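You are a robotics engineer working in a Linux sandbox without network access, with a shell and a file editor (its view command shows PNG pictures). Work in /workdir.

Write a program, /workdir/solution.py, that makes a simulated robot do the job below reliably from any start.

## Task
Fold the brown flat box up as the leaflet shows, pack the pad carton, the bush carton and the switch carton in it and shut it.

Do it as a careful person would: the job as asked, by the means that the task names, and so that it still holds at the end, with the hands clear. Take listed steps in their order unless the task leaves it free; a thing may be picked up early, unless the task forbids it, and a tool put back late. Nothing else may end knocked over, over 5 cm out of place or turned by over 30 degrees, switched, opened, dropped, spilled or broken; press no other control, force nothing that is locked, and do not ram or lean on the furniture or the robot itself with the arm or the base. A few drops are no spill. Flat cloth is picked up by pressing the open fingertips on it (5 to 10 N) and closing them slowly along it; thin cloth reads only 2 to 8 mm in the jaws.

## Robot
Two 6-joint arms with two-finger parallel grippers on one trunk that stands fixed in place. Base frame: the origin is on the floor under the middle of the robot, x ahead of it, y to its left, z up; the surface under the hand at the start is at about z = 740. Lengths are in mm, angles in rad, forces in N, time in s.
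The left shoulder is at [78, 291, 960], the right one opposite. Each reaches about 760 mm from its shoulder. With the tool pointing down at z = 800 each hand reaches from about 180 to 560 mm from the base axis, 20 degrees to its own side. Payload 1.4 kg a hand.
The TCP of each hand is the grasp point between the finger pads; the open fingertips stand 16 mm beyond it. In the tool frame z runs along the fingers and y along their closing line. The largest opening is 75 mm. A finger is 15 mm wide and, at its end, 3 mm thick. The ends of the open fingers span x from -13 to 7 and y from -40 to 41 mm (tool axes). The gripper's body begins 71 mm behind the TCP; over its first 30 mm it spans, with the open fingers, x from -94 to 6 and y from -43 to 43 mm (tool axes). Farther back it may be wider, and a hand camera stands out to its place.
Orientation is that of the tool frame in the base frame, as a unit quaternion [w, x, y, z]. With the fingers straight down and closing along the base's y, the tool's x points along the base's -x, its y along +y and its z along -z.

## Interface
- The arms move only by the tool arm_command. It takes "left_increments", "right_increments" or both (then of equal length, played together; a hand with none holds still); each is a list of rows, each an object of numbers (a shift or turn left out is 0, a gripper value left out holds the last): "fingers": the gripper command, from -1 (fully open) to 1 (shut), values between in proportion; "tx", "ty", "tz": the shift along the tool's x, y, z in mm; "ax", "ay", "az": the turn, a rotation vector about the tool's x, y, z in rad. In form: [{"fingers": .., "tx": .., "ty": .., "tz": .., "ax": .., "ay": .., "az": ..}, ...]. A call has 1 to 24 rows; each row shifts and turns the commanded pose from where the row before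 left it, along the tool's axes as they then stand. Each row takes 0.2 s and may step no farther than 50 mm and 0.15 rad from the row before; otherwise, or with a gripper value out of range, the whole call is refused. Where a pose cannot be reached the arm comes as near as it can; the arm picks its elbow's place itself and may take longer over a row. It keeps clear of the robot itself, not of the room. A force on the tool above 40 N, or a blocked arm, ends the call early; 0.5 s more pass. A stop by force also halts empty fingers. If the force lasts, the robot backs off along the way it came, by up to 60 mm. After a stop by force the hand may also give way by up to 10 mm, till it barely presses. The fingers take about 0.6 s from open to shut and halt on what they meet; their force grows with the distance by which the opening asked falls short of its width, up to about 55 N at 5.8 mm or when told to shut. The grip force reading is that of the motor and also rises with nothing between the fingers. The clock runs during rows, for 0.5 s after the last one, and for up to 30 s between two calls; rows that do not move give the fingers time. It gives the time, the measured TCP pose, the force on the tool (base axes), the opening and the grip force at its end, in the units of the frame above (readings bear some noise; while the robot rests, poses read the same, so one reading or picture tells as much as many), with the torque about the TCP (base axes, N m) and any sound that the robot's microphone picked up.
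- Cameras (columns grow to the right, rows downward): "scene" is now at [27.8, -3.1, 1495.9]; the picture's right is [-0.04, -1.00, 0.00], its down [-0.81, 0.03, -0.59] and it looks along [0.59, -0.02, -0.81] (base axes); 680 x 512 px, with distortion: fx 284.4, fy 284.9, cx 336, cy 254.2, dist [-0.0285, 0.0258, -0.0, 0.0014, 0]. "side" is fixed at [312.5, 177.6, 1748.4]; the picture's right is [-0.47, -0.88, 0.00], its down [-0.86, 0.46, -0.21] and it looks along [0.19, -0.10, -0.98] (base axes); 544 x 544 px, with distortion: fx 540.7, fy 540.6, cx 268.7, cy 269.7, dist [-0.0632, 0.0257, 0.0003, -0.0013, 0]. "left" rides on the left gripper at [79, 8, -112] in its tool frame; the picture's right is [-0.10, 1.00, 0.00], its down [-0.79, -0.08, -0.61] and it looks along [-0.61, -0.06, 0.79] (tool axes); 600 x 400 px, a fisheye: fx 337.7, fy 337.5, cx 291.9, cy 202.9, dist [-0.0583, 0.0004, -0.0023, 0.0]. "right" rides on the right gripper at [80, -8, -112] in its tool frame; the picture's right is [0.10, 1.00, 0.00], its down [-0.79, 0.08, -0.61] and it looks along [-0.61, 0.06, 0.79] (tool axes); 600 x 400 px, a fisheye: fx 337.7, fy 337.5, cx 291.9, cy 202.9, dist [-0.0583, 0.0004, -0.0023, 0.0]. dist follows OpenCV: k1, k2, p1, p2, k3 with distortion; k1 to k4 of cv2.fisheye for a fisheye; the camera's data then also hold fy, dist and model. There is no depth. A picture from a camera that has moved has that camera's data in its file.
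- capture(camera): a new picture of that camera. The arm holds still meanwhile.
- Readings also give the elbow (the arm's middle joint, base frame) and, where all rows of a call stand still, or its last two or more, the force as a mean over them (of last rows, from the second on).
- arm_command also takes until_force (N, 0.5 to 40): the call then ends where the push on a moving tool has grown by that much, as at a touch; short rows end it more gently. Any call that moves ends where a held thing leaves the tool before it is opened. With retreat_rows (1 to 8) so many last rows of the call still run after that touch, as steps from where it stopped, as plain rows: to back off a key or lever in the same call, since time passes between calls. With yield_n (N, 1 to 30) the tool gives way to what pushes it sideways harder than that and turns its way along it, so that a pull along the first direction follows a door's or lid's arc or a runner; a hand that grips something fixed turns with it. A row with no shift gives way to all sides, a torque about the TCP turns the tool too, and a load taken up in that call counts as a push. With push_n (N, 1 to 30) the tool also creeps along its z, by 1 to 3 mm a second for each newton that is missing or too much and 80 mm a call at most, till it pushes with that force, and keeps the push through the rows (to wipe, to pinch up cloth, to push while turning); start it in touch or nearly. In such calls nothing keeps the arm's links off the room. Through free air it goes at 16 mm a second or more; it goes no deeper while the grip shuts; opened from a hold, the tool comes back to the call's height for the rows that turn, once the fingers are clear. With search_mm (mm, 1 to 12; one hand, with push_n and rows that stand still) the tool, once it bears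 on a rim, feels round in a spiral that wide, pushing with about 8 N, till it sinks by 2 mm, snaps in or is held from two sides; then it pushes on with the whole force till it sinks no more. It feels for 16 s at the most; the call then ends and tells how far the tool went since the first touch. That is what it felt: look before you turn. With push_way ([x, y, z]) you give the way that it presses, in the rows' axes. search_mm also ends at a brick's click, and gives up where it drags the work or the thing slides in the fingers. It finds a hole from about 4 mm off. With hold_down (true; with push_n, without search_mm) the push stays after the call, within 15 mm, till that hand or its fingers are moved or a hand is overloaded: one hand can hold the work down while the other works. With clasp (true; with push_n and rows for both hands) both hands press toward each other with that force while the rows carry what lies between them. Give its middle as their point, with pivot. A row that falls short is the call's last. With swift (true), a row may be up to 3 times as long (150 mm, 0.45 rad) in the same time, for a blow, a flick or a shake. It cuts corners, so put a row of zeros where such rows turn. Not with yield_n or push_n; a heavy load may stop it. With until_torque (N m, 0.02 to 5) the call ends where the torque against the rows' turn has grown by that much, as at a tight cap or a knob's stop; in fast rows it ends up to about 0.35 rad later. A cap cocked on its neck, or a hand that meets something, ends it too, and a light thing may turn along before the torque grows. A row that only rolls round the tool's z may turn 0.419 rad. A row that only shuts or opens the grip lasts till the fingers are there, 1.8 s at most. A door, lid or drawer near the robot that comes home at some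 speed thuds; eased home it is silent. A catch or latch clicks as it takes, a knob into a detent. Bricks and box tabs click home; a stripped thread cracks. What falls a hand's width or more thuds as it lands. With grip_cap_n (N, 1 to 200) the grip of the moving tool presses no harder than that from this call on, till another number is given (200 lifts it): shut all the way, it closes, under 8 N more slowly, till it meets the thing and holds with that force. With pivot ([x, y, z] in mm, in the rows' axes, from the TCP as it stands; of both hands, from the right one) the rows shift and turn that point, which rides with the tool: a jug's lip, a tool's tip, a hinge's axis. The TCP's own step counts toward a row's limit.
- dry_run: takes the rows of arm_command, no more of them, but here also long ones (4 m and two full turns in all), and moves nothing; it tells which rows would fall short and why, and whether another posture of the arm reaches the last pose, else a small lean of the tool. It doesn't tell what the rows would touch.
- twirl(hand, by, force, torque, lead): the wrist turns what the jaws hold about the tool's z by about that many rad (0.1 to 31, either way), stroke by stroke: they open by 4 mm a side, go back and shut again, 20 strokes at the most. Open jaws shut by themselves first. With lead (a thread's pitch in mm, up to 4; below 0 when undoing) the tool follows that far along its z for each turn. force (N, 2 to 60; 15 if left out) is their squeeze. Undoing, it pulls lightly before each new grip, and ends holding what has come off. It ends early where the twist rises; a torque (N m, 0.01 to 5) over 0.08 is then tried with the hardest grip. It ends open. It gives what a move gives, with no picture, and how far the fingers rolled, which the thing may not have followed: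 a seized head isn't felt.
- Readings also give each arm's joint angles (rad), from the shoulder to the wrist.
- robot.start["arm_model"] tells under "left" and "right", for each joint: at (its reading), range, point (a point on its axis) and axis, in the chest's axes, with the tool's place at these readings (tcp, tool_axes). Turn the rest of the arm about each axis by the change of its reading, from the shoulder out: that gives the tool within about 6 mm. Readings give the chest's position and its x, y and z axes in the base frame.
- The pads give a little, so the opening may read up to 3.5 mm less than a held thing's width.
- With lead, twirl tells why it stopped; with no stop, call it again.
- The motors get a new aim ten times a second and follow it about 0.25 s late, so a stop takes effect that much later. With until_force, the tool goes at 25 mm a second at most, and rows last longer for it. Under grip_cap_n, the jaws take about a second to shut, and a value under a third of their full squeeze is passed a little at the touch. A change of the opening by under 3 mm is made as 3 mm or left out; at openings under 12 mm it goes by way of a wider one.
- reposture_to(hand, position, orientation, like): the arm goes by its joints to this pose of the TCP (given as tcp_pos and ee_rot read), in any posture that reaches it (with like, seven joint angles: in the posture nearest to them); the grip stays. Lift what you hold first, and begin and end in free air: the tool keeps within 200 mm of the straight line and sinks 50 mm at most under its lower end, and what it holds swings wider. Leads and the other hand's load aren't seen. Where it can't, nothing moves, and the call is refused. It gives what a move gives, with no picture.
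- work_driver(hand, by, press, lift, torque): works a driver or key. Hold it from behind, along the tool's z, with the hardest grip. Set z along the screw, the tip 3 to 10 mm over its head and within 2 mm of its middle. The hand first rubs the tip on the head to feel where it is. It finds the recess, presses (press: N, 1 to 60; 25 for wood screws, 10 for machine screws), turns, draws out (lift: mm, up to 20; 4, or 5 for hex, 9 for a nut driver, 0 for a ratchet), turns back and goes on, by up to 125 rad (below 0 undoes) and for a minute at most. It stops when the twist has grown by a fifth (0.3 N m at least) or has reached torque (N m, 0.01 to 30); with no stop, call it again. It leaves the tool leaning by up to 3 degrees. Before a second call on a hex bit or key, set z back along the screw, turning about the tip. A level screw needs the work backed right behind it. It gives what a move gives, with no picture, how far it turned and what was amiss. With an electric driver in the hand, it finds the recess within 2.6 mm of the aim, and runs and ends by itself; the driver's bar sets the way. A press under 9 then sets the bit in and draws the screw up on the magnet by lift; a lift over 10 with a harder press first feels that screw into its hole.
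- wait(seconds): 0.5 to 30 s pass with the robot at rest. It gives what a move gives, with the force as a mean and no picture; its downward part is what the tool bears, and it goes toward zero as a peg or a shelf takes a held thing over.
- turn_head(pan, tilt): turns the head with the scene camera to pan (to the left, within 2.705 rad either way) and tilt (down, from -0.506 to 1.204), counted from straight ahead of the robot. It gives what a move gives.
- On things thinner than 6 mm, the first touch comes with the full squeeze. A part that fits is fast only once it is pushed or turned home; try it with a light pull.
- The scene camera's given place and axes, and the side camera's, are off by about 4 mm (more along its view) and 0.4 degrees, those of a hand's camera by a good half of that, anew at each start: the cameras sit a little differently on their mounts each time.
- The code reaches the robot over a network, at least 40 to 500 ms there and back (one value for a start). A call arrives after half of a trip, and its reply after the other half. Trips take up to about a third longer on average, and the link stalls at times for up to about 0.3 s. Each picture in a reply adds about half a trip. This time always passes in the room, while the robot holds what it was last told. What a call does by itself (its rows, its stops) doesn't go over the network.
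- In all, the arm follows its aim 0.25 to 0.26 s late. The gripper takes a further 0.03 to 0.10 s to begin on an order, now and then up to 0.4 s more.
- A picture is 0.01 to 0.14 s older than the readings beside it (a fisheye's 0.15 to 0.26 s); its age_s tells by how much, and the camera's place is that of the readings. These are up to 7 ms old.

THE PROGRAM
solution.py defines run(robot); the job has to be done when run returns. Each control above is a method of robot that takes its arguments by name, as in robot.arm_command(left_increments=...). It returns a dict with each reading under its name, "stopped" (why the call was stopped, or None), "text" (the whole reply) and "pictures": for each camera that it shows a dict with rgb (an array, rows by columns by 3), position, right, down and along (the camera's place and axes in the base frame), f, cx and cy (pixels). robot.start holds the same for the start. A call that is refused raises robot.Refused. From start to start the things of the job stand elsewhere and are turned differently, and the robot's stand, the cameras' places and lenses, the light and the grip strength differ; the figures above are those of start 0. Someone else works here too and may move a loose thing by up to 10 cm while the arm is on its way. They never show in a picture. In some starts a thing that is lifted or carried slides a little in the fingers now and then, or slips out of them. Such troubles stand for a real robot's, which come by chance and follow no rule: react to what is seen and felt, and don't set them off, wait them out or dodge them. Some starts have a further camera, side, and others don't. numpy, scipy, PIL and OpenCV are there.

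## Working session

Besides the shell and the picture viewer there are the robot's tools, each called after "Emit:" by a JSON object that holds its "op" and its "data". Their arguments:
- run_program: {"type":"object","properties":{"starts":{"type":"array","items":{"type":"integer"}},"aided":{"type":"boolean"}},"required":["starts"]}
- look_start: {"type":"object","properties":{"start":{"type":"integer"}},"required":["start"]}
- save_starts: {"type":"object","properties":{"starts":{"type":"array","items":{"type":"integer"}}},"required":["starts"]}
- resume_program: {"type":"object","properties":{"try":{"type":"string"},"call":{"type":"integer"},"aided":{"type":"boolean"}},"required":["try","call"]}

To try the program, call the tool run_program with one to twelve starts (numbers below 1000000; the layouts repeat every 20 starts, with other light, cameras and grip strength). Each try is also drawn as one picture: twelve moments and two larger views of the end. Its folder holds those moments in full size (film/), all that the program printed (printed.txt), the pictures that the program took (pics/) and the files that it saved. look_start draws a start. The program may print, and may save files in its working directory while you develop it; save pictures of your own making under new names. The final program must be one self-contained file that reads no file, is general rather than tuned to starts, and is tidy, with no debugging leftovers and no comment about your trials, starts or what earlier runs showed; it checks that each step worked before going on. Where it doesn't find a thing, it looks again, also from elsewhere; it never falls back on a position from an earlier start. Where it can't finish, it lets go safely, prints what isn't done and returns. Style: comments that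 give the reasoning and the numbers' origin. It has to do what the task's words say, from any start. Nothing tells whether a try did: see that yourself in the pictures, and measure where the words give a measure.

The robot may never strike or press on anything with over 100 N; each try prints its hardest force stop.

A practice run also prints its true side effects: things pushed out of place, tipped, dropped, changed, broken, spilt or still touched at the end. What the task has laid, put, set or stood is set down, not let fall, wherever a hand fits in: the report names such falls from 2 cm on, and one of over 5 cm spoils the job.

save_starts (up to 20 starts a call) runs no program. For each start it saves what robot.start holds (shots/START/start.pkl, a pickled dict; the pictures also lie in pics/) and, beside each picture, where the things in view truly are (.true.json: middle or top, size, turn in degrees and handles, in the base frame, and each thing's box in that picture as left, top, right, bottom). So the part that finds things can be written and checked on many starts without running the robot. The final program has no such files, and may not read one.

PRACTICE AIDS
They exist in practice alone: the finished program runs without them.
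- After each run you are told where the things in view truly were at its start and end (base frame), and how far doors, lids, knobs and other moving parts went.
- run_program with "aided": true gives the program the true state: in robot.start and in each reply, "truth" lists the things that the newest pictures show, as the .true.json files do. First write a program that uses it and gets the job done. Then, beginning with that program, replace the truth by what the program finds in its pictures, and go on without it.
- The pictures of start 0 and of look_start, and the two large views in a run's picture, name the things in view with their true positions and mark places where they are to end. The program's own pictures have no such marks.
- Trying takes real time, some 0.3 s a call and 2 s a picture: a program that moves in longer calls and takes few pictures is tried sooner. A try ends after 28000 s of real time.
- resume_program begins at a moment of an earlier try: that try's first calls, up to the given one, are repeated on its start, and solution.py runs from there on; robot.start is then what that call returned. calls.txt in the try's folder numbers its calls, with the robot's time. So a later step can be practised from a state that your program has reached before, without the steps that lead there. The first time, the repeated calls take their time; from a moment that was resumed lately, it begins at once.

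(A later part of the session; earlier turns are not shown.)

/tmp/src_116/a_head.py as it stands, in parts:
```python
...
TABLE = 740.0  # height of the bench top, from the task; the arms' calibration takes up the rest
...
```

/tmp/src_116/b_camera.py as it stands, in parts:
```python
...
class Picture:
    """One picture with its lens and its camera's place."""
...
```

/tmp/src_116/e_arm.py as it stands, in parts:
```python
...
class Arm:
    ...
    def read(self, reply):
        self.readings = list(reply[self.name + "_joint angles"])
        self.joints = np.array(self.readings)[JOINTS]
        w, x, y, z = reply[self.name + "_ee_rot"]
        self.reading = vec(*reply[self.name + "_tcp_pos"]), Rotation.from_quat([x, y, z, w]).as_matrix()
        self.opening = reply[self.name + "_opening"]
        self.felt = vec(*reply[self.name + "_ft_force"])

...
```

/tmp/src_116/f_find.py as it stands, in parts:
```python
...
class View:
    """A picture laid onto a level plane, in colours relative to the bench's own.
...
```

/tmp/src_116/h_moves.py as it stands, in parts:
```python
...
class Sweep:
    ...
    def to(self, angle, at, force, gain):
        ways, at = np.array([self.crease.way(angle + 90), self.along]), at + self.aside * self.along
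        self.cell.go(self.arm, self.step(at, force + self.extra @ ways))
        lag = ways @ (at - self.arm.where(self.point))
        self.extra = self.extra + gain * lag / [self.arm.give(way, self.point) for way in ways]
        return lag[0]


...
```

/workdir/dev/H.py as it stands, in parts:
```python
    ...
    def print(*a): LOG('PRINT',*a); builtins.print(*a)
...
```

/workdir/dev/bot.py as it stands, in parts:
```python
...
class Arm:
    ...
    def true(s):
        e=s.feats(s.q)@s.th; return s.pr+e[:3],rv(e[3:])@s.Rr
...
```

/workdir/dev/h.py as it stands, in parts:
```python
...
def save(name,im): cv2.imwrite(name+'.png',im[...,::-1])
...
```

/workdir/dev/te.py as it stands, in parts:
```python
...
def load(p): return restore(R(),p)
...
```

```bash
cd /workdir; cat src/e_arm.py src/z_main.py; cat dev/te.py; cat dev/use.sh; cat dev/H.py
```

```text
# ---------------------------------------------------------------- the arms

JOINTS = [0, 1, 3, 4, 5, 6]  # the third of the seven readings is not a joint of this arm
# From the force read against the lag behind the command: each joint's stiffness (N m a rad), and
# the lag that its friction leaves (rad).
STIFFNESS = vec(70, 75, 75, 10, 10, 10)
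FRICTION_LAG = vec(4, 9, 9, 9, 5, 7) / 1000
FLEX = 0.1  # under load the links bend by a further tenth of the joints' lag, which no reading shows
MID_POSTURE = vec(0.7, 0.6, 1.6, 0.9, 1.57, 0)
TIP = vec(0, 0, 15)  # the end of the shut fingers, in the tool's axes
FINGER_ENDS = np.array([(6.4, 39, 14.6), (6.4, -39, 14.6)])  # the open ends as the camera sees them
ROW_TIME = 0.2
FAST = 230.0  # mm a second: just under a row's limit


@dataclass
class Step:
    """Bring the tool's point to at, with these axes, this opening and this force on the work."""
    at: np.ndarray
    axes: np.ndarray
    point: np.ndarray = None
    opening: float = None
    force: np.ndarray = None
    speed: float = 150.0


class Arm:
    """One arm: its kinematics, its true place, and the rows that take it along a path."""

    def __init__(self, start, name, belief):
        self.name, self.belief = name, belief
        self.side = 1 if name == "left" else -1
        model = start["arm_model"][name]
        chest, axes = vec(*start["chest position"]), np.array(start["chest axes"]).T
        self.zero, self.limits = np.array(model["at"])[JOINTS], np.array(model["range"])[JOINTS]
        self.limits[2, 0] = 0.42  # the elbow is straight at 0.25, where the force cannot be reckoned
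        self.points = np.array(model["point"])[JOINTS] @ axes.T + chest
        self.joint_axes = np.array([unit(axes @ model["axis"][j]) for j in JOINTS])
        self.tool = axes @ model["tcp"] + chest, nearest_rotation(axes @ np.array(model["tool_axes"]).T)
        self.foot, self.adrift = self.points[0], False
        self.read(start)
        self.restart()

    def read(self, reply):
        self.readings = list(reply[self.name + "_joint angles"])
        self.joints = np.array(self.readings)[JOINTS]
        w, x, y, z = reply[self.name + "_ee_rot"]
        self.reading = vec(*reply[self.name + "_tcp_pos"]), Rotation.from_quat([x, y, z, w]).as_matrix()
        self.opening = reply[self.name + "_opening"]
        self.felt = vec(*reply[self.name + "_ft_force"])

    def restart(self):
        self.command, self.commanded_joints = self.reading, self.joints
        self.goal_joints = self.joints
        self.force, self.lead, self.heading = ZERO, np.zeros(6), np.zeros(6)

    def chain(self, joints):
        """The tool's place and axes, a point on each joint's axis, and the tool's Jacobian."""
        turn, shift, points, axes = np.eye(3), ZERO, [], []
        for point, axis, angle in zip(self.points, self.joint_axes, joints - self.zero):
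            points.append(turn @ point + shift)
            axes.append(turn @ axis)
            local = rot(axis * angle)
            shift, turn = shift + turn @ (point - local @ point), turn @ local
        at, points, axes = turn @ self.tool[0] + shift, np.array(points), np.array(axes)
        return at, turn @ self.tool[1], points, np.vstack([np.cross(axes, at - points).T, axes.T])

    def solve(self, at, axes, joints=None):
        """Joints for a pose, and how far they stay from their limits (below 0: out of reach)."""
        if joints is None:
            bearing = np.arctan2(at[1] - self.foot[1], at[0] - self.foot[0])
            joints = np.r_[bearing * self.joint_axes[0, 2], MID_POSTURE[1:]]
        scale = vec(1, 1, 1, 200, 200, 200)
        for _ in range(60):
            now, now_axes, _, jacobian = self.chain(joints)
            error = np.r_[at - now, cv2.Rodrigues(axes @ now_axes.T)[0].ravel()] * scale
            if np.abs(error).max() < 0.02:
                return joints, min((joints - self.limits[:, 0]).min(), (self.limits[:, 1] - joints).min())
            jacobian = jacobian * scale[:, None]
            change = np.linalg.solve(jacobian.T @ jacobian + 25 * np.eye(6), jacobian.T @ error)
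            joints = joints + change * min(1, 0.4 / np.abs(change).max())
        return joints, -1.0

    def errors(self, joints, camera=False):
        """How the tool (or its camera) is shifted and turned by each error of ARM_SPREAD."""
        at, axes, points, jacobian = self.chain(joints)
        # Rough link masses (kg) are enough: the fitted sag of each joint scales its torque.
        loads = [(2, (points[1] + points[2]) / 2, 1.5), (3, (points[2] + points[3]) / 2, 1.0),
                 (4, points[4], 0.5), (5, points[5], 0.4), (6, at + axes @ (-35, 0, -100), 0.7)]
        torque = np.zeros(6)
        for count, centre, mass in loads:
            moments = np.cross(centre - points[:count], -UP * 9.81 * mass / 1000)
            torque[:count] += (moments * jacobian[3:, :count].T).sum(1)
        foot = np.eye(6)
        foot[:3, 3:] = -skew(at - self.foot)
        return np.hstack([jacobian, np.kron(np.eye(2), axes) * camera, (jacobian * torque)[:, 1:5],
                          foot, jacobian * (joints - MID_POSTURE)])

    def error(self, joints):
        return self.errors(joints) @ self.belief.mean[ARMS[self.name]]

    def see_fingers(self, picture):
        """The open fingers' ends in the hand's own picture show how its camera sits on its mount."""
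        at, axes = self.reading
        ends = at + FINGER_ENDS @ axes.T
        expected = picture.project(ends)
        found = [picture.finger_end(pixel) for pixel in expected]
        if self.opening > 74 and all(pixel is not None for pixel in found):
            points = ends.repeat(2, 0)
            gradient = pixel_gradient(picture, points, np.tile(np.eye(2), (2, 1)))
            mount = self.errors(self.joints, camera=True) - self.errors(self.joints)
            jacobian = -np.c_[gradient, np.cross(points - at, gradient)] @ mount
            self.belief.measure(ARMS[self.name], jacobian, (found - expected).ravel(), 1.0)

    def pose(self):
        """Where the tool truly is."""
        error = self.error(self.joints) - FLEX * self.chain(self.joints)[3] @ self.lead
        return self.reading[0] + error[:3], rot(error[3:]) @ self.reading[1]

    def pose_at(self, joints):
        """Where the tool truly is at these joint readings, without a load."""
        (at, axes), error = self.chain(joints)[:2], self.error(joints)
        return at + error[:3], rot(error[3:]) @ axes

    def where(self, point=TIP):
        at, axes = self.pose()
        return at + axes @ point

    def give(self, way, point=TIP):
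        """How many millimetres the tool's point gives along a way for each newton along it."""
        _, axes, _, jacobian = self.chain(self.joints)
        return ((np.r_[way, np.cross(axes @ point, way)] @ jacobian) ** 2 / STIFFNESS).sum() / 1000

    def margin(self, at, axes, point=TIP):
        """How far the joints stay from their limits (rad) with the tool's point at this place."""
        return self.joints_for(at - axes @ point, axes)[1]

    def away(self, at):
        return unit((at - self.foot) * (1, 1, 0))

    def easy_axes(self, at, tilt=0.0, roll=0.0):
        """The hand tilted away from the arm's foot, and rolled so that its camera goes outward."""
        camera = rot(-UP * self.side * roll * DEG) @ -self.away(at)
        return rot(np.cross(self.away(at), UP) * tilt * DEG) @ hand_axes(-UP, camera)

    def off(self, step, shift, **changes):
        """A step through free air, shifted from another. It tilts outward if its reach needs it."""
        at, point = step.at + shift, TIP if step.point is None else step.point
        tilted = (rot(np.cross(self.away(at), UP) * tilt * DEG) @ step.axes for tilt in range(0, 60, 4))
        axes = next((axes for axes in tilted if self.margin(at, axes, point) > 0.15), step.axes)
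        return replace(step, **{"at": at, "axes": axes, "force": None, "speed": FAST, **changes})

    def above(self, at, tilt=0.0, roll=0.0, opening=None):
        """A step through free air to an easy pose."""
        return self.off(Step(at, self.easy_axes(at, tilt, roll), opening=opening), ZERO)

    def joints_for(self, at, axes, near=None):
        """The joint readings at which the tool truly has this pose, and their margin."""
        near = self.solve(at, axes, near)[0]
        error = self.error(near)
        return self.solve(at - error[:3], rot(-error[3:]) @ axes, near)

    def rows_to(self, joints, opening):
        """Rows that take the command to these joints, within a row's 50 mm and 0.15 rad."""
        at, axes = self.chain(joints)[:2]
        count = 1 + int(max(np.linalg.norm(at - self.command[0]) / 47,
                            np.linalg.norm(rotvec(self.command[1].T @ axes)) / 0.14))
        rows = []
        for between in np.linspace(self.commanded_joints, joints, count + 1)[1:]:
            at, axes = self.chain(between)[:2]
            move = np.r_[self.command[1].T @ (at - self.command[0]), rotvec(self.command[1].T @ axes)]
            rows.append(dict(zip(("tx", "ty", "tz", "ax", "ay", "az"), move.tolist())))
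            if opening is not None:
                rows[-1]["fingers"] = float(np.clip(1 - opening / 37.5, -1, 1))
            self.command = at, axes
        self.commanded_joints = joints
        return rows

    def plan(self, step):
        """Rows for one step. The command leads the path by what force and friction will bend."""
        self.step = step
        point = TIP if step.point is None else step.point
        force = ZERO if step.force is None else step.force
        first, (last, margin) = self.goal_joints, self.joints_for(step.at - step.axes @ point, step.axes)
        if margin < 0.01:
            raise Trouble(f"the {self.name} arm cannot reach {step.at.round()}")
        start, start_axes = self.pose_at(first)
        start, start_force, stride = start + start_axes @ point, self.force, step.speed * ROW_TIME
        count = max(1, np.linalg.norm(step.at - start) / stride,
                    np.linalg.norm(rotvec(start_axes.T @ step.axes)) / 0.1,
                    np.linalg.norm(force - start_force) / max(2, stride / 4))
        rows = []
        for share in np.linspace(0, 1, int(np.ceil(count - 0.05)) + 1)[1:]:
            # The point goes straight. The hand turns as the joints would, so never past their limits.
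            between = first + (last - first) * share
            axes = self.pose_at(between)[1]
            joints, margin = self.joints_for(start + (step.at - start) * share - axes @ point, axes, between)
            joints = joints if margin > 0.08 else between
            self.force = start_force + (force - start_force) * share
            wrench = np.r_[self.force, np.cross(axes @ point, self.force)] / 1000
            lead = self.chain(joints)[3].T @ wrench / STIFFNESS
            # Friction opposes a joint's motion, or the growing load on one that stands still.
            loading = np.where(np.abs(lead) > np.abs(self.lead), lead - self.lead, 0)
            moving = joints - self.goal_joints
            drive = np.where(np.abs(moving) > 0.002, moving, moving + loading)
            self.heading = np.clip(self.heading + drive / 0.002, -1, 1)
            self.goal_joints, self.lead = joints, lead
            rows += self.rows_to(joints + (1 + FLEX) * lead + FRICTION_LAG * self.heading, step.opening)
        return rows


def hand_axes(along, camera, pitch=0.0):
    """Tool axes with the fingers along one way and the camera to another, then pitched toward it."""
    z = unit(along)
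    x = unit(camera - z * (z @ camera))
    return np.array([x, np.cross(z, x), z]).T @ rot(vec(0, pitch * DEG, 0))


# ---------------------------------------------------------------- the job

# Places of the left hand, with tilt and roll, that all show the blank and spread over the joints'
# working ranges, so that the arm's errors can be told apart.
SIGHTS = [(260, 130, 880, 0, 0), (330, 170, 830, 15, 80), (400, 40, 820, 20, -30), (300, -60, 830, 20, -90),
          (430, 110, 800, 0, 90), (300, 60, 790, 10, 30), (380, 200, 800, -10, 0)]


def find_blank(cell):
    cell.read(cell.robot.turn_head(pan=0, tilt=0.95))
    cell.restart(cell.arms)
    cell.park(at=WIDE, opening=75)
    cell.bench_edge = find_bench_edge(cell.survey())
    cell.mirror = 1 if np.cos(cell.belief.mean[2]) < 0 else -1


def calibrate(cell, arm):
    belief, fits = cell.belief, 0
    before = belief.mean.copy(), belief.cov.copy()
    for x, y, z, tilt, roll in SIGHTS:
        at = vec(x, y * arm.side + cell.belief.mean[1] / 2, z)
        cell.go(arm, arm.above(at, tilt, roll, 75))
        fits += cell.sees_box(arm)
    cell.park(arm)
    # Had the blank been moved meanwhile, that would pass for an error of the arm.
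    if fits < 4 or not cell.sees_box():
        belief.mean, belief.cov = before
        raise Trouble(f"the {arm.name} hand does not see the blank where the head does")


def job(cell):
    """The steps in the leaflet's order: what, how it is done, and how it is checked."""
    yield "find the blank", lambda: find_blank(cell), cell.survey
    for arm in cell.arms:
        yield f"calibrate the {arm.name} arm", lambda: calibrate(cell, arm), cell.survey
    yield "make room", lambda: clear_bench(cell), cell.survey
    for which, sx in (("far", -cell.mirror), ("near", cell.mirror)):
        side, ears = [("side", sx)], [[("ear", sx, sy)] for sy in (1, -1)]
        yield (f"fold up the {which} side", lambda: fold_side(cell, which),
               lambda: check_creases(cell, side, side, *ears))
    for which, sy in (("front", -1), ("back", 1)):
        yield (f"fold in the {which} ears", lambda: fold_ears(cell, sy),
               lambda: check_creases(cell, [("ear", 1, sy), ("ear", -1, sy)]))
    yield "roll the front wall over", lambda: fold_front(cell), lambda: check_front(cell)
    yield "fold up the back", lambda: raise_back(cell), lambda: check_back(cell)
    yield ("fold in the wings", lambda: fold_wings(cell),
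           lambda: check_creases(cell, [("wing", 1), ("wing", -1)]))
    yield "fold in the flap", lambda: fold_flap(cell), lambda: check_creases(cell, ["flap"])
    for name in CARTONS:
        yield f"pack the {name} carton", lambda: pack(cell, name), lambda: check_packed(cell, name)
    yield "shut the lid", lambda: shut_lid(cell), lambda: check_shut(cell)


def attempt(cell, what, work, check):
    """Tries a step up to six times. Each try leaves out what the last check found done."""
    faults = (Trouble, cell.robot.Refused, ValueError, cv2.error)  # a useless picture can upset a fit
    for _ in range(6):
        done = True
        for part in (work, check):
            try:
                part()
            except faults as trouble:
                print(f"{what}: {trouble}")
                done = False
                with suppress(*faults):
                    cell.back_off()
        if done:
            return True
    return False


def run(robot):
    cell = Cell(robot)
    steps = job(cell)
    for what, work, check in steps:
        if not attempt(cell, what, work, check):
            print("Not done:", ", ".join([what] + [step[0] for step in steps]))
            return
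    print("The box is folded, packed and shut.")
import os; os.chdir('/tmp'); SRC='/workdir/src'
exec(open('/workdir/dev/h.py').read())
class R: start={}; n=0
def load(p): return restore(R(),p)
def ranges(c,sy,sx,pitches=(0,-10,10),radius=41):
    arm=c.back if sy>0 else c.front; name=('ear',sx,sy); root,out,along=(131.5*sx,68*sy),(0,sy),(sx,0)
    shift,axes=c.belief.shape().frames[PANELS[name][0]]
    centre,flat,crease,inward=shift+axes@vec(*root,0),axes@vec(*out,0),axes@vec(*along,0),axes[:,2]
    o=[]
    for side in(1,-1):
        for pitch in pitches:
            ok=[a for a in range(-66,167,8) if arm.margin(centre+radius*lean(flat,inward,a),hand_axes(-crease,side*lean(flat,inward,a),pitch))>0.14]
            seg=[(a) for a in ok if a-8 not in ok],[a for a in ok if a+8 not in ok]
            o.append('%+d/%d:%s'%(side,pitch,','.join('%d..%d'%s for s in zip(*seg))))
    return '%s %s side%.0f start%.0f '%(arm.name[0],nm(name),c.belief.angle(('side',sx)),c.belief.angle(name))+' '.join(o)
if __name__=='__main__':
  for p in sys.argv[1:]:
    c=load(p); print(p,c.belief.mean[:2])
    for sy in(-1,1):
        for sx in(c.mirror,-c.mirror): print('  ',ranges(c,sy,sx))
# usage: use.sh [run-number step [stop]] : sets solution.py to the harness, resuming at that step
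cd /workdir
if [ -n "$1" ] && [ "$1" != "-" ]; then d=$(basename runs/$1*); echo "FROM='$d/ck$2'; STOP=${3:-None}" > solution.py; echo $d; grep "^== $2 " runs/$d/log.txt; else echo "STOP=${2:-None}" > solution.py; fi
echo "exec(open('/workdir/dev/H.py').read())" >> solution.py
# harness for the final source: logs truth against belief, checkpoints each step, resumes
SRC='/workdir/src'
exec(open('/workdir/dev/h.py').read())
def caller():
    f=sys._getframe(2); n=[]
    while f and len(n)<1:
        if f.f_code.co_name not in('go','move','_mv','each','both','grip','park','<lambda>','fit','look','<listcomp>','to','_ft','squeeze','_g'): n.append('%s:%d'%(f.f_code.co_name,f.f_lineno))
        f=f.f_back
    return n[0]
def errs(c):
    r=c.robot; t=r.T.get('brown flat box'); o=''
    if t and 'brown flat box' in r.fresh: o='dbox %s %.1f'%(c.belief.mean[:2]-t['centre'][:2],wrap(c.belief.mean[2]-t['yaw']*DEG)/DEG)
    return o+''.join(' %s:%.0f/%.0f'%(nm(k),c.belief.angle(k),v) for k,v in r.angles().items() if abs(c.belief.angle(k)-v)>2.5)
def things(c):
    r=c.robot; o=''; seen=vars(r).setdefault('cs',{})
    for n in CARTONS:
        t=r.T.get(n+' carton')
        if t:
            v=np.r_[t['centre'],t['yaw'],t.get('tilt',0)]
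            if n not in seen or np.abs(seen[n]-v).max()>3: seen[n]=v; o+=' %s%s'%(n,v.round().astype(int).tolist())
    return o
_move,_obs,_attempt,_find,_scan=Cell.move,Belief.observe,attempt,find_carton,Belief.scan
def _mv(c,paths,*a,**k):
    try: _move(c,paths,*a,**k)
    finally:
        B=rot(UP*c.belief.mean[2]); o=''
        for arm,st in paths.items():
            s=st[-1]; e=(arm.where(TIP if s.point is None else s.point)-s.at)@B
            o+=' %s e%s o%.0f L%.0f F%s'%('fb'[arm is c.back],e.round().astype(int).tolist(),arm.opening,np.linalg.norm(arm.command[0]-arm.reading[0]),(arm.felt@B).round().astype(int).tolist())
        LOG(caller()+o.replace(', ',','),c.robot.say()+things(c))
def _ft(b,pic,*a):
    r=_obs(b,pic,*a); LOG('   fit p%d'%CELL.robot.pics,r,errs(CELL)); return r
def _sc(b,pic,ranges):
    _scan(b,pic,ranges); LOG('   scan',{nm(k):(round(b.angle(k)),CELL.robot.T.get('brown flat box '+{v:n for n,v in SHORT.items()}[k],{}).get('now')) for k in ranges})
def find_carton(pic,name,*a,**k):
    p=_find(pic,name,*a,**k); t=CELL.robot.T.get(name+' carton')
    LOG('   find',name,None if p is None else '%s %.0f'%(p[:2]-t['centre'][:2],wrap(2*(p[2]-t['yaw']*DEG))/2/DEG) if t else p); return p
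_pic=Cell.picture
def _p(c,arm=None):
    r=c.robot; r.pics=r.n+1; p=_pic(c,arm); d={k:v for k,v in vars(p).items() if k not in('light','brown','hidden','rgb')}
    pickle.dump(dict(pic=d,png=cv2.imencode('.png',p.rgb[...,::-1])[1],belief=plain(c.belief),angles={k:r.T['brown flat box '+n].get('now',0) for n,k in SHORT.items() if 'brown flat box '+n in r.T},box=r.box(),index=c.index,T={n:r.T.get(n+' carton') for n in CARTONS}),open('p%03d.pkl'%r.n,'wb'))
    return p
if 'Off' not in globals(): Cell.move,Belief.observe,Belief.scan,Cell.picture=_mv,_ft,_sc,_p
_sights=Cell.sights
def _si(c,creases):
    pics=_sights(c,creases); r=c.robot
    pickle.dump(dict(pics=[{k:v for k,v in vars(p).items() if k not in('light','brown','hidden')} for p in pics],belief=plain(c.belief),creases=creases,angles={k:r.T['brown flat box '+n].get('now',0) for n,k in SHORT.items() if 'brown flat box '+n in r.T},box=r.box(),index=c.index),open('sight%03d.pkl'%r.n,'wb'))
    return pics
if 'Off' not in globals(): Cell.sights=_si
def key(rep): return '%.1f_%d'%(rep['t'],round(1000*sum(rep['left_joint angles']+rep['right_joint angles'])))
def run(robot):
    global CELL,print
    import builtins,traceback
    def print(*a): LOG('PRINT',*a); builtins.print(*a)
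    spy=Spy(robot); spy.pics=0; first=0; spy.t=0
    if globals().get('FROM'):
        CELL=c=restore(spy,FROM); first=c.index; LOG('from',FROM)
        vars(c).update({k:v for k,v in vars(Cell(Spy(type('R',(),dict(start=pickle.load(open('/workdir/shots/13/start.pkl','rb')),Refused=0))))).items() if k not in vars(c)})
    else: CELL=c=Cell(spy)
    t0=time.time()
    try:
        for i,(what,work,doubts) in enumerate(job(c)):
            if i<first: continue
            c.index=i; LOG('==',i,what,'call',spy.n,'t',spy.t,'real %.0f'%(time.time()-t0))
            if i: checkpoint(c,'ck%d'%i)
            if i==globals().get('STOP'): return
            if not attempt(c,what,work,doubts): LOG('FAILED',what); c.back_off(); break
        c.picture(); spy.told={}; spy.lb=''; spy.cs={}; LOG('END',spy.say(),things(c),'t',spy.t,'real %.0f'%(time.time()-t0))
    except Exception: LOG('CRASH',traceback.format_exc()[-900:])
def checkpoint(c,name):
    pickle.dump(dict(n=c.robot.n,cell=plain(c),refs={},belief=plain(c.belief),left=plain(c.left),right=plain(c.right)),open(name+'.pkl','wb'))
```

View /workdir/runs/116_start1015/pics/071_scene.png

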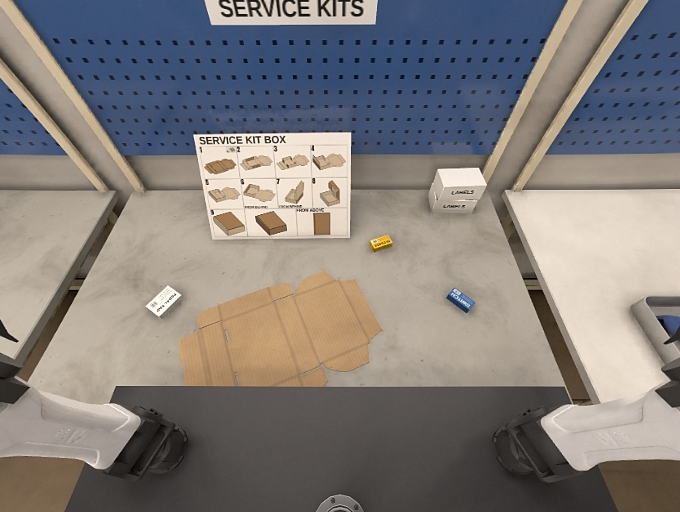

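```bash
cd /workdir; cat dev/h.py | head -80; ls runs/116_start1015/pics | head -30; cat runs/116_start1015/pics/071_scene.json; grep -n "capture" runs/116_start1015/calls.txt | head -30
```

```text
# dev harness: logging, truth, checkpoints
import glob, pickle, json, sys, time, os
for _f in sorted(glob.glob(''+globals().get('SRC','/workdir/dev/src_old')+'/*.py')): exec(compile(open(_f).read(),_f,'exec'))
np.set_printoptions(suppress=True,precision=1,linewidth=200)
_log=open('log.txt','w')
def LOG(*a): _log.write(' '.join(map(str,a))+'\n'); _log.flush()
SHORT={'front wall':'front','wall top':'top','inner wall':'inner','back wall':'back','lid':'lid','lid flap':'flap','right side':('side',1),'left side':('side',-1),'right lid wing':('wing',1),'left lid wing':('wing',-1),
 'right back ear':('ear',1,1),'right front ear':('ear',1,-1),'left back ear':('ear',-1,1),'left front ear':('ear',-1,-1)}
def nm(k): return k if isinstance(k,str) else k[0][0]+''.join('+-'[s<0] for s in k[1:])
class Spy:
    def __init__(s,r): s.r=r; s.start=r.start; s.Refused=r.Refused; s.n=0; s.last=r.start; s.T={}; s.told={}; s.note(r.start)
    def note(s,rep):
        s.last=rep; s.t=rep.get('t',vars(s).get('t',0))
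        for t in rep.get('truth',[]): s.T[t['name']]=t
        s.fresh={t['name'] for t in rep.get('truth',[])}
    def __getattr__(s,k):
        f=getattr(s.r,k)
        def g(**kw):
            s.n+=1; rep=f(**kw)
            if k!='dry_run':
                s.note(rep)
                for l in rep['text'].split('\n'):
                    if any(w in l for w in('sound','short','stopped','reach','click','hear','thud')) and 'held thing' not in l: LOG('   !',s.n,l[:70 if 'held thing' in l else 200])
            return rep
        return g
    def angles(s): return {k:s.T['brown flat box '+n].get('now',0) for n,k in SHORT.items() if 'brown flat box '+n in s.fresh}
    def box(s):
        t=s.T.get('brown flat box'); return None if t is None else vec(*t['centre'][:2],t['yaw'])
    def say(s):
        t=s.T.get('brown flat box',{}); b='box %s %s t%s '%([int(v) for v in t['centre']],t['yaw'],t['tilt']) if t else ''; b,s.lb=(b if b!=vars(s).get('lb') else ''),b
        return ('#%d '%s.n)+b+' '.join('%s=%.0f'%(nm(k),v) for k,v in s.angles().items() if abs(v-s.told.get(k,0))>1.5 and not s.told.update({k:v}))
def plain(o): return {k:v for k,v in vars(o).items() if not isinstance(v,(Belief,Arm,Spy,Cell)) and k not in('arms','robot','step') and not callable(v)}
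def checkpoint(c,name):
    d=dict(n=c.robot.n,cell=plain(c),refs={k:v.name for k,v in vars(c).items() if isinstance(v,Arm)},belief=plain(c.belief),left=plain(c.left),right=plain(c.right))
    pickle.dump(d,open(name+'.pkl','wb')); LOG('CHECKPOINT',name,'call',c.robot.n,'t',c.robot.last.get('t'))
def restore(robot,path,cls=None):
    d=pickle.load(open('/workdir/runs/'+path+'.pkl','rb')); c=object.__new__(cls or Cell); vars(c).update(d['cell']); c.robot=robot; robot.n=d['n']
    c.belief=Belief(); vars(c.belief).update(d['belief'])
    for h in('left','right'):
        a=object.__new__(Arm); vars(a).update(d[h]); a.belief=c.belief; setattr(c,h,a); p,ax=a.pose_at(a.goal_joints); a.step=Step(p+ax@TIP,ax,TIP,None,a.force,60); vars(a).setdefault('readings',robot.start.get(h+'_joint angles'))
    c.arms=(c.left,c.right)
    for k,v in d['refs'].items(): setattr(c,k,getattr(c,v))
    return c
def overlay(pic,shape):
    im=pic.rgb.copy()
    for u in silhouette(shape,pic)[2]:
        if np.abs(u).max()<2000: cv2.circle(im,(int(round(u[0])),int(round(u[1]))),1,(255,0,0),-1)
    return im
def save(name,im): cv2.imwrite(name+'.png',im[...,::-1])
def guarded(fn,c):
    import traceback
    try: fn(c)
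    except (Exception,SystemExit): LOG(traceback.format_exc()[-400:])
000_left.json
000_left.png
000_right.json
000_right.png
000_scene.json
000_scene.png
000_side.json
000_side.png
006_scene.json
006_scene.png
007_scene.json
007_scene.png
010_left.json
010_left.png
014_left.json
014_left.png
018_left.json
018_left.png
021_left.json
021_left.png
026_left.json
026_left.png
030_left.json
030_left.png
033_left.json
033_left.png
036_scene.json
036_scene.png
037_scene.json
037_scene.png
{"position": [27.4, 0.1, 1495.3], "right": [0.0007, -1.0, 0.0001], "down": [-0.8132, -0.0006, -0.582], "along": [0.582, 0.0004, -0.8132], "f": 312.5, "cx": 336.0, "cy": 254.2, "fy": 313.2, "dist": [-0.0285, 0.0258, -0.0, 0.0014, 0], "model": "radial", "age_s": 0.05}5:5 6.2 s capture
6:6 6.9 s capture
9:9 11.9 s capture
12:12 16.5 s capture
15:15 22.0 s capture
18:18 25.7 s capture
22:22 33.6 s capture
25:25 37.5 s capture
28:28 41.9 s capture
30:30 43.8 s capture
31:31 44.1 s capture
34:34 50.4 s capture
37:37 55.1 s capture
40:40 61.0 s capture
44:44 65.8 s capture
48:48 74.3 s capture
51:51 78.0 s capture
54:54 82.1 s capture
56:56 85.3 s capture
57:57 85.6 s capture
59:59 88.1 s capture
61:61 89.5 s capture
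65:65 99.5 s capture
68:68 105.8 s capture
74:74 122.6 s capture
76:76 125.1 s capture
78:78 126.6 s capture
81:81 133.0 s capture
89:89 149.1 s capture
92:92 154.7 s capture
```

```bash
cd /workdir; python3 - <<'E'
import json,glob
for s in range(20):
    f=sorted(glob.glob(f'shots/{s}/pics/*scene*.true.json'))
    d=json.load(open(f[0]))
    if s==0: print(json.dumps(d)[:1500])
    items=d if isinstance(d,list) else d.get('things',d)
    o=''
    for t in items:
        n=t.get('name')
        if n and not n.startswith('brown flat box '):
            o+=' | %s %s %s'%(n[:14],[round(v) for v in t.get('centre',t.get('top',[]))],round(t.get('yaw',0)))
    print(s,o)
E
```

```text
{"time_s": 0.0, "things": [{"name": "brown flat box", "centre": [474.0, 96.0, 741.0], "size": [203.0, 143.0, 3.0], "yaw": 164.0, "tilt": 0, "foot_top_z": [740.0, 743.0], "box": [260, 253, 326, 320]}, {"name": "pad carton", "centre": [552.0, 339.0, 748.0], "size": [74.0, 54.0, 17.0], "yaw": -108.0, "tilt": 0, "foot_top_z": [740.0, 757.0], "box": [204, 253, 215, 270]}, {"name": "brown flat box inside", "top": [473.0, 95.0, 743.0], "size": [176.0, 106.0], "yaw": 164.0}, {"name": "bush carton", "centre": [488.0, -307.0, 750.0], "size": [60.0, 32.0, 20.0], "yaw": 61.0, "tilt": 0, "foot_top_z": [740.0, 760.0], "box": [421, 266, 437, 283]}, {"name": "switch carton", "centre": [596.0, -232.0, 751.0], "size": [64.0, 30.0, 22.0], "yaw": -68.0, "tilt": 0, "foot_top_z": [740.0, 762.0]}, {"name": "brown flat box right lid wing", "centre": [309.0, -57.0, 741.0], "handles": [[291.0, -64.0, 741.0]], "moves": "turns", "axis": [0.27, 0.96, 0.0], "pivot": [328.0, -59.0, 741.0], "now": 0.0, "shut_open": [90.0, 0.0], "box": [328, 322, 371, 347]}, {"name": "brown flat box lid flap", "centre": [398.0, -170.0, 741.0],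 "handles": [[394.0, -183.0, 741.0]], "moves": "turns", "axis": [-0.96, 0.27, 0.0], "pivot": [404.0, -150.0, 741.0], "now": 0.0, "shut_open": [90.0, 0.0], "box": [374, 281, 396, 331]}, {"name": "brown flat box lid", "centre": [422.0, -86.0, 741.0], "moves": "turns", "axis": [-0.96, 0.27, 0.0], "pivot": [440.0, -22.0, 741.0], "now": -0.0, "shut_open": [90.0, 0.0], "box": [326, 266, 382, 
0  | brown flat box [474, 96, 741] 164 | pad carton [552, 339, 748] -108 | bush carton [488, -307, 750] 61 | switch carton [596, -232, 751] -68
1  | brown flat box [453, 179, 741] 145 | pad carton [451, 482, 748] 143 | bush carton [496, -338, 750] -166 | switch carton [561, -79, 751] -78
2  | brown flat box [313, 218, 741] 166 | pad carton [426, 457, 748] -38 | bush carton [225, -283, 750] -134 | switch carton [516, 20, 751] 22
3  | brown flat box [371, -137, 741] 152 | pad carton [528, 155, 748] -164 | bush carton [579, -421, 750] -161 | switch carton [492, -386, 751] 1
4  | brown flat box [295, -14, 741] -178 | pad carton [271, 326, 748] 116 | bush carton [503, -250, 750] -6 | switch carton [396, -402, 751] 65
5  | brown flat box [336, -81, 741] 167 | pad carton [535, 195, 748] -36 | bush carton [541, -308, 750] -63 | switch carton [542, -86, 751] -76
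6  | brown flat box [304, -101, 741] 169 | pad carton [392, 236, 748] -143 | bush carton [342, -546, 750] 17 | switch carton [469, -445, 751] 177
7  | brown flat box [361, 99, 741] 149 | pad carton [445, 377, 748] -62 | bush carton [536, -180, 750] 156 | switch carton [427, -210, 751] -123
8  | brown flat box [375, -43, 741] 166 | pad carton [607, 274, 748] -127 | bush carton [419, -402, 750] -11 | switch carton [446, -513, 751] 72
9  | brown flat box [355, 121, 741] -165 | pad carton [384, 497, 748] -124 | bush carton [355, -316, 750] -28 | switch carton [445, -251, 751] 69
10  | brown flat box [443, 50, 741] 158 | pad carton [398, 358, 748] 176 | bush carton [504, -366, 750] -2 | switch carton [586, -403, 751] 154
11  | brown flat box [356, 7, 741] 39 | pad carton [311, 376, 748] 164 | bush carton [397, -226, 750] -14 | switch carton [510, -332, 751] 177
12  | brown flat box [466, -64, 741] 13 | pad carton [497, 339, 748] -63 | bush carton [436, -369, 750] 81 | switch carton [304, -413, 751] -15
13  | brown flat box [374, 34, 741] 172 | pad carton [377, 341, 748] -11 | bush carton [601, -307, 750] 54 | switch carton [410, -372, 751] -56
14  | brown flat box [358, 51, 741] 147 | pad carton [500, 396, 748] -151 | bush carton [432, -231, 750] -146 | switch carton [329, -381, 751] -82
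15  | brown flat box [280, 196, 741] -157 | pad carton [398, 462, 748] 147 | bush carton [590, -127, 750] 112 | switch carton [402, -322, 751] 45
16  | brown flat box [334, 114, 741] 157 | pad carton [342, 449, 748] 66 | bush carton [304, -281, 750] 62 | switch carton [577, -292, 751] -164
17  | brown flat box [281, 56, 741] -171 | pad carton [383, 301, 748] -157 | bush carton [359, -429, 750] -148 | switch carton [453, -268, 751] 19
18  | brown flat box [399, -122, 741] -163 | pad carton [372, 364, 748] 118 | bush carton [519, -498, 750] -134 | switch carton [660, -454, 751] 147
19  | brown flat box [362, 166, 741] 152 | pad carton [419, 461, 748] -111 | bush carton [380, -187, 750] 165 | switch carton [464, -70, 751] -70
```

```bash
cd /workdir; cat > dev/to.py <<'E'
import os; os.chdir('/tmp'); SRC='/workdir/src'
exec(open('/workdir/dev/h.py').read())
from PIL import Image
def lpic(f):
    d=json.load(open(f[:-4]+'.json')); d['rgb']=np.array(Image.open(f).convert('RGB')); return Picture(d)
def first(run): return sorted(glob.glob(run+'/pics/*_scene.png'))[1]
runs=sorted(glob.glob('/workdir/runs/111_*')+glob.glob('/workdir/runs/116_*'))
runs=[r for r in runs if os.path.isdir(r)]
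E
cat > /tmp/t1.py <<'E'
exec(open('/workdir/dev/to.py').read())
tiles=[]
for r in runs[:21]:
    p=lpic(first(r)); v=View(p,TABLE,corner=(60.0,-720.0),shape=(220,360))
    im=np.dstack([np.clip((v.light-0.6)/0.9,0,1)*255]*3).astype('u1')
    im[v.card]=(150,90,40)
    im[(~v.card)&(~v.bench)]=(0,0,200)
    im[v.bench&(v.light>1.15)]=(255,255,0)
    tiles.append(im[::-1,::-1])
rows=[np.hstack(tiles[i:i+3]) for i in range(0,21,3)]
save('/tmp/o1',np.vstack(rows))
E
python3 /tmp/t1.py
```

```text
(no output)
```

View /tmp/o1.png

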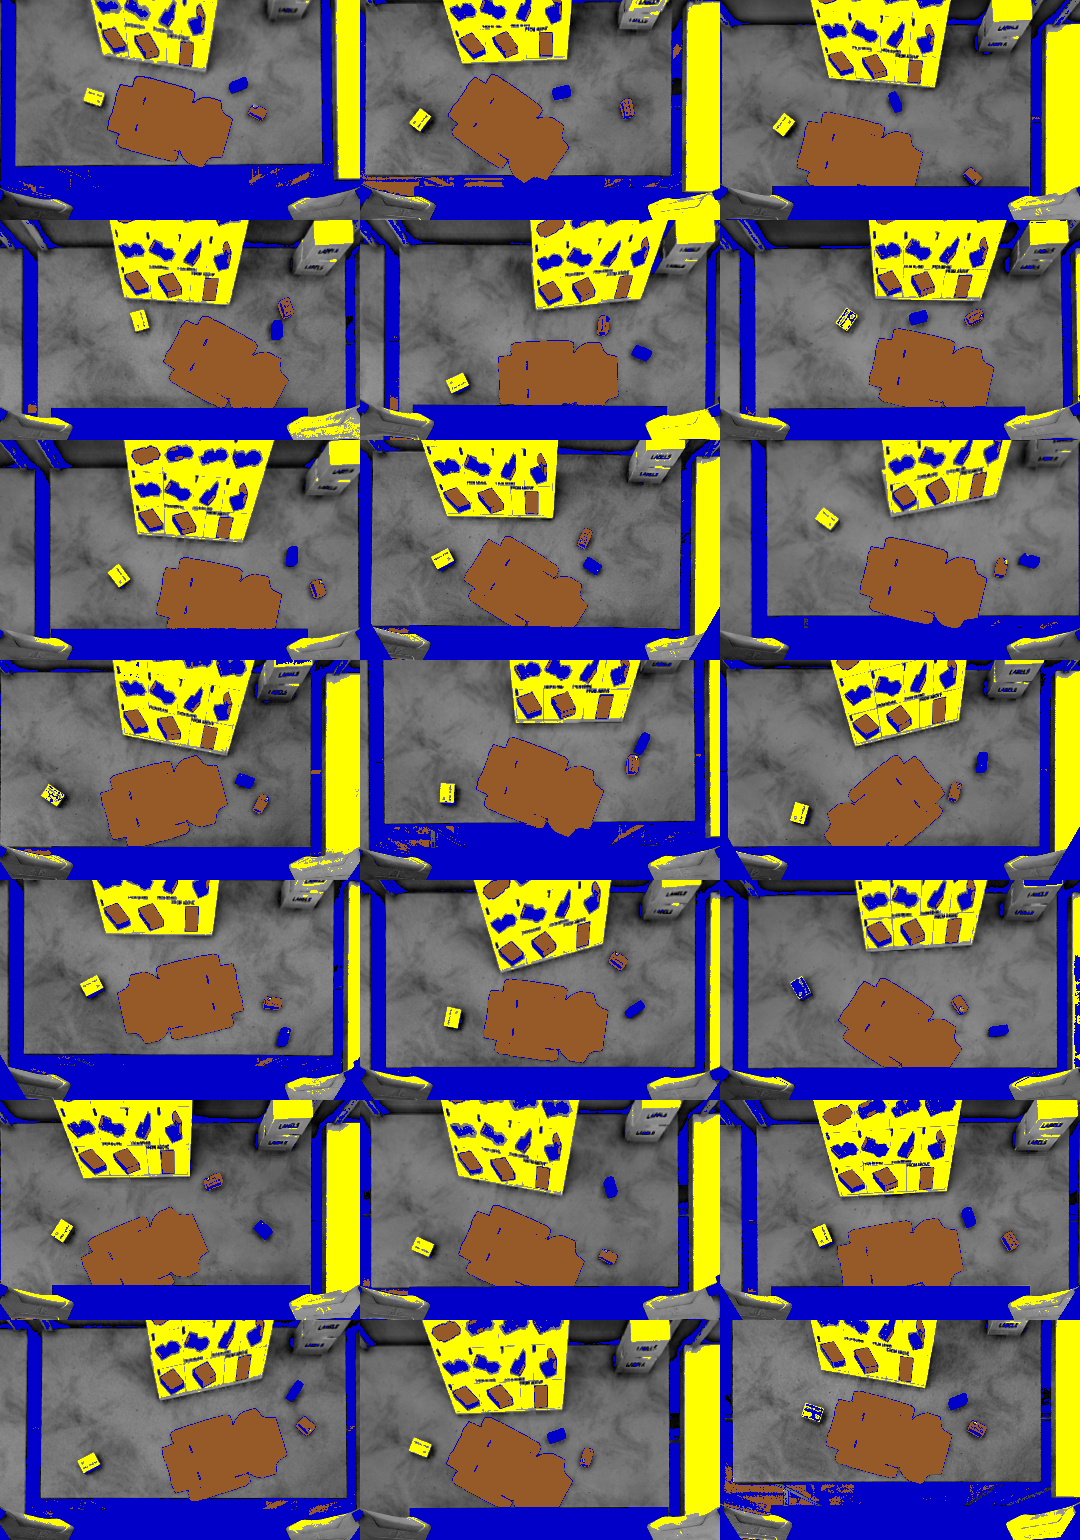

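```bash
cd /workdir; cat > /tmp/t2.py <<'E'
exec(open('/workdir/dev/to.py').read())
from scipy.optimize import least_squares
for r in runs[:22]:
    p=lpic(first(r)); v=View(p,TABLE,corner=(60.0,-900.0),shape=(400,450))
    v0=View(p,TABLE)
    # scale to the usual normalisation
    k=np.median(v0.light[60:120,100:260]/v.light[60:120,145:305])
    m=((v.light*k>1.15)).astype('u1')
    n,lab,st,cen=cv2.connectedComponentsWithStats(m)
    st[0,4]=0; st[np.abs(cen[:,0]*4-900)>450,4]=0
    pts=v.places[lab==st[:,4].argmax()]
    h=cv2.convexHull(pts.astype('f4'))
    q=cv2.approxPolyDP(h,25,True)[:,0]
    if len(q)!=4: print(r[-9:],len(q)); continue
    q=q[np.argsort(q[:,0])]; b=q[:2][np.argsort(q[:2,1])]; t=q[2:][np.argsort(q[2:,1])]
    wb,wt=np.linalg.norm(b[0]-b[1]),np.linalg.norm(t[0]-t[1]); s=wb/wt
    T=p.position+(np.c_[t,[TABLE]*2]-p.position)*s
    d=T.mean(0)-np.r_[b.mean(0),TABLE]
    print(r[-9:],b.round().tolist(),'w %.0f'%wb,'rise',d.round(),'len %.0f lean %.0f'%(np.linalg.norm(d),np.degrees(np.arctan2(np.hypot(*d[:2]),d[2]))))
E
python3 /tmp/t2.py; ls runs/116_start1015/film; cat runs/116_start1015/printed.txt
```

```text
start1000 [[668.0, -104.0], [724.0, 304.0]] w 412 rise [145. -22. 249.] len 289 lean 30
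start1001 [[704.0, -108.0], [688.0, 308.0]] w 416 rise [150.   7. 255.] len 296 lean 30
start1002 [[592.0, -140.0], [628.0, 280.0]] w 422 rise [154. -13. 256.] len 299 lean 31
start1003 [[608.0, -196.0], [632.0, 220.0]] w 417 rise [145. -12. 258.] len 296 lean 29
start1004 [[624.0, -400.0], [588.0, 12.0]] w 414 rise [140.  15. 260.] len 296 lean 28
start1005 [[628.0, -324.0], [636.0, 92.0]] w 416 rise [140.  -2. 255.] len 291 lean 29
start1006 [[540.0, -252.0], [564.0, 164.0]] w 417 rise [144. -11. 259.] len 296 lean 29
start1007 [[632.0, -52.0], [636.0, 368.0]] w 420 rise [148.  -3. 260.] len 299 lean 30
start1008 [[728.0, -388.0], [652.0, 32.0]] w 427 rise [137.  29. 257.] len 293 lean 29
start1009 [[576.0, -192.0], [644.0, 224.0]] w 422 rise [141. -28. 258.] len 295 lean 29
start1010 [[708.0, -332.0], [716.0, 96.0]] w 428 rise [143.  -0. 253.] len 291 lean 29
start1011 [[700.0, -236.0], [600.0, 176.0]] w 424 rise [142.  35. 263.] len 302 lean 29
start1012 [[724.0, -128.0], [728.0, 292.0]] w 420 rise [148.  -3. 260.] len 299 lean 30
start1013 [[688.0, -252.0], [572.0, 152.0]] w 420 rise [143.  42. 259.] len 299 lean 30
start1014 [[696.0, -288.0], [664.0, 132.0]] w 421 rise [145.  12. 253.] len 292 lean 30
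start1015 [[636.0, -40.0], [628.0, 384.0]] w 424 rise [153.   3. 258.] len 300 lean 31
start1016 [[564.0, -88.0], [640.0, 324.0]] w 419 rise [147. -29. 254.] len 295 lean 31
start1017 [[576.0, -188.0], [556.0, 236.0]] w 424 rise [150.  10. 261.] len 301 lean 30
start1018 [[720.0, -328.0], [628.0, 80.0]] w 418 rise [148.  31. 245.] len 288 lean 32
start1019 [[584.0, -88.0], [568.0, 332.0]] w 420 rise [146.   5. 263.] len 301 lean 29
start1020 [[668.0, -100.0], [740.0, 312.0]] w 418 rise [140. -28. 264.] len 300 lean 28
start1026 [[540.0, -252.0], [572.0, 168.0]] w 421 rise [151. -12. 256.] len 298 lean 31
00_0s.png
01_82s.png
02_168s.png
03_485s.png
04_687s.png
05_916s.png
06_964s.png
07_1009s.png
08_1054s.png
09_1135s.png
10_1174s.png
11_1214s.png
make room: a finger has come down on the bush carton
pack the bush carton: a finger has come down on the bush carton
pack the bush carton: the bush carton does not lie in the box
pack the bush carton: a finger has come down on the bush carton
pack the bush carton: the bush carton does not lie in the box
pack the bush carton: a finger has come down on the bush carton
pack the bush carton: the bush carton does not lie in the box
pack the bush carton: a finger has come down on the bush carton
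pack the bush carton: the bush carton does not lie in the box
pack the bush carton: a finger has come down on the bush carton
pack the bush carton: the bush carton does not lie in the box
pack the bush carton: a finger has come down on the bush carton
pack the bush carton: the bush carton does not lie in the box
Not done: pack the bush carton, pack the switch carton, shut the lid
```

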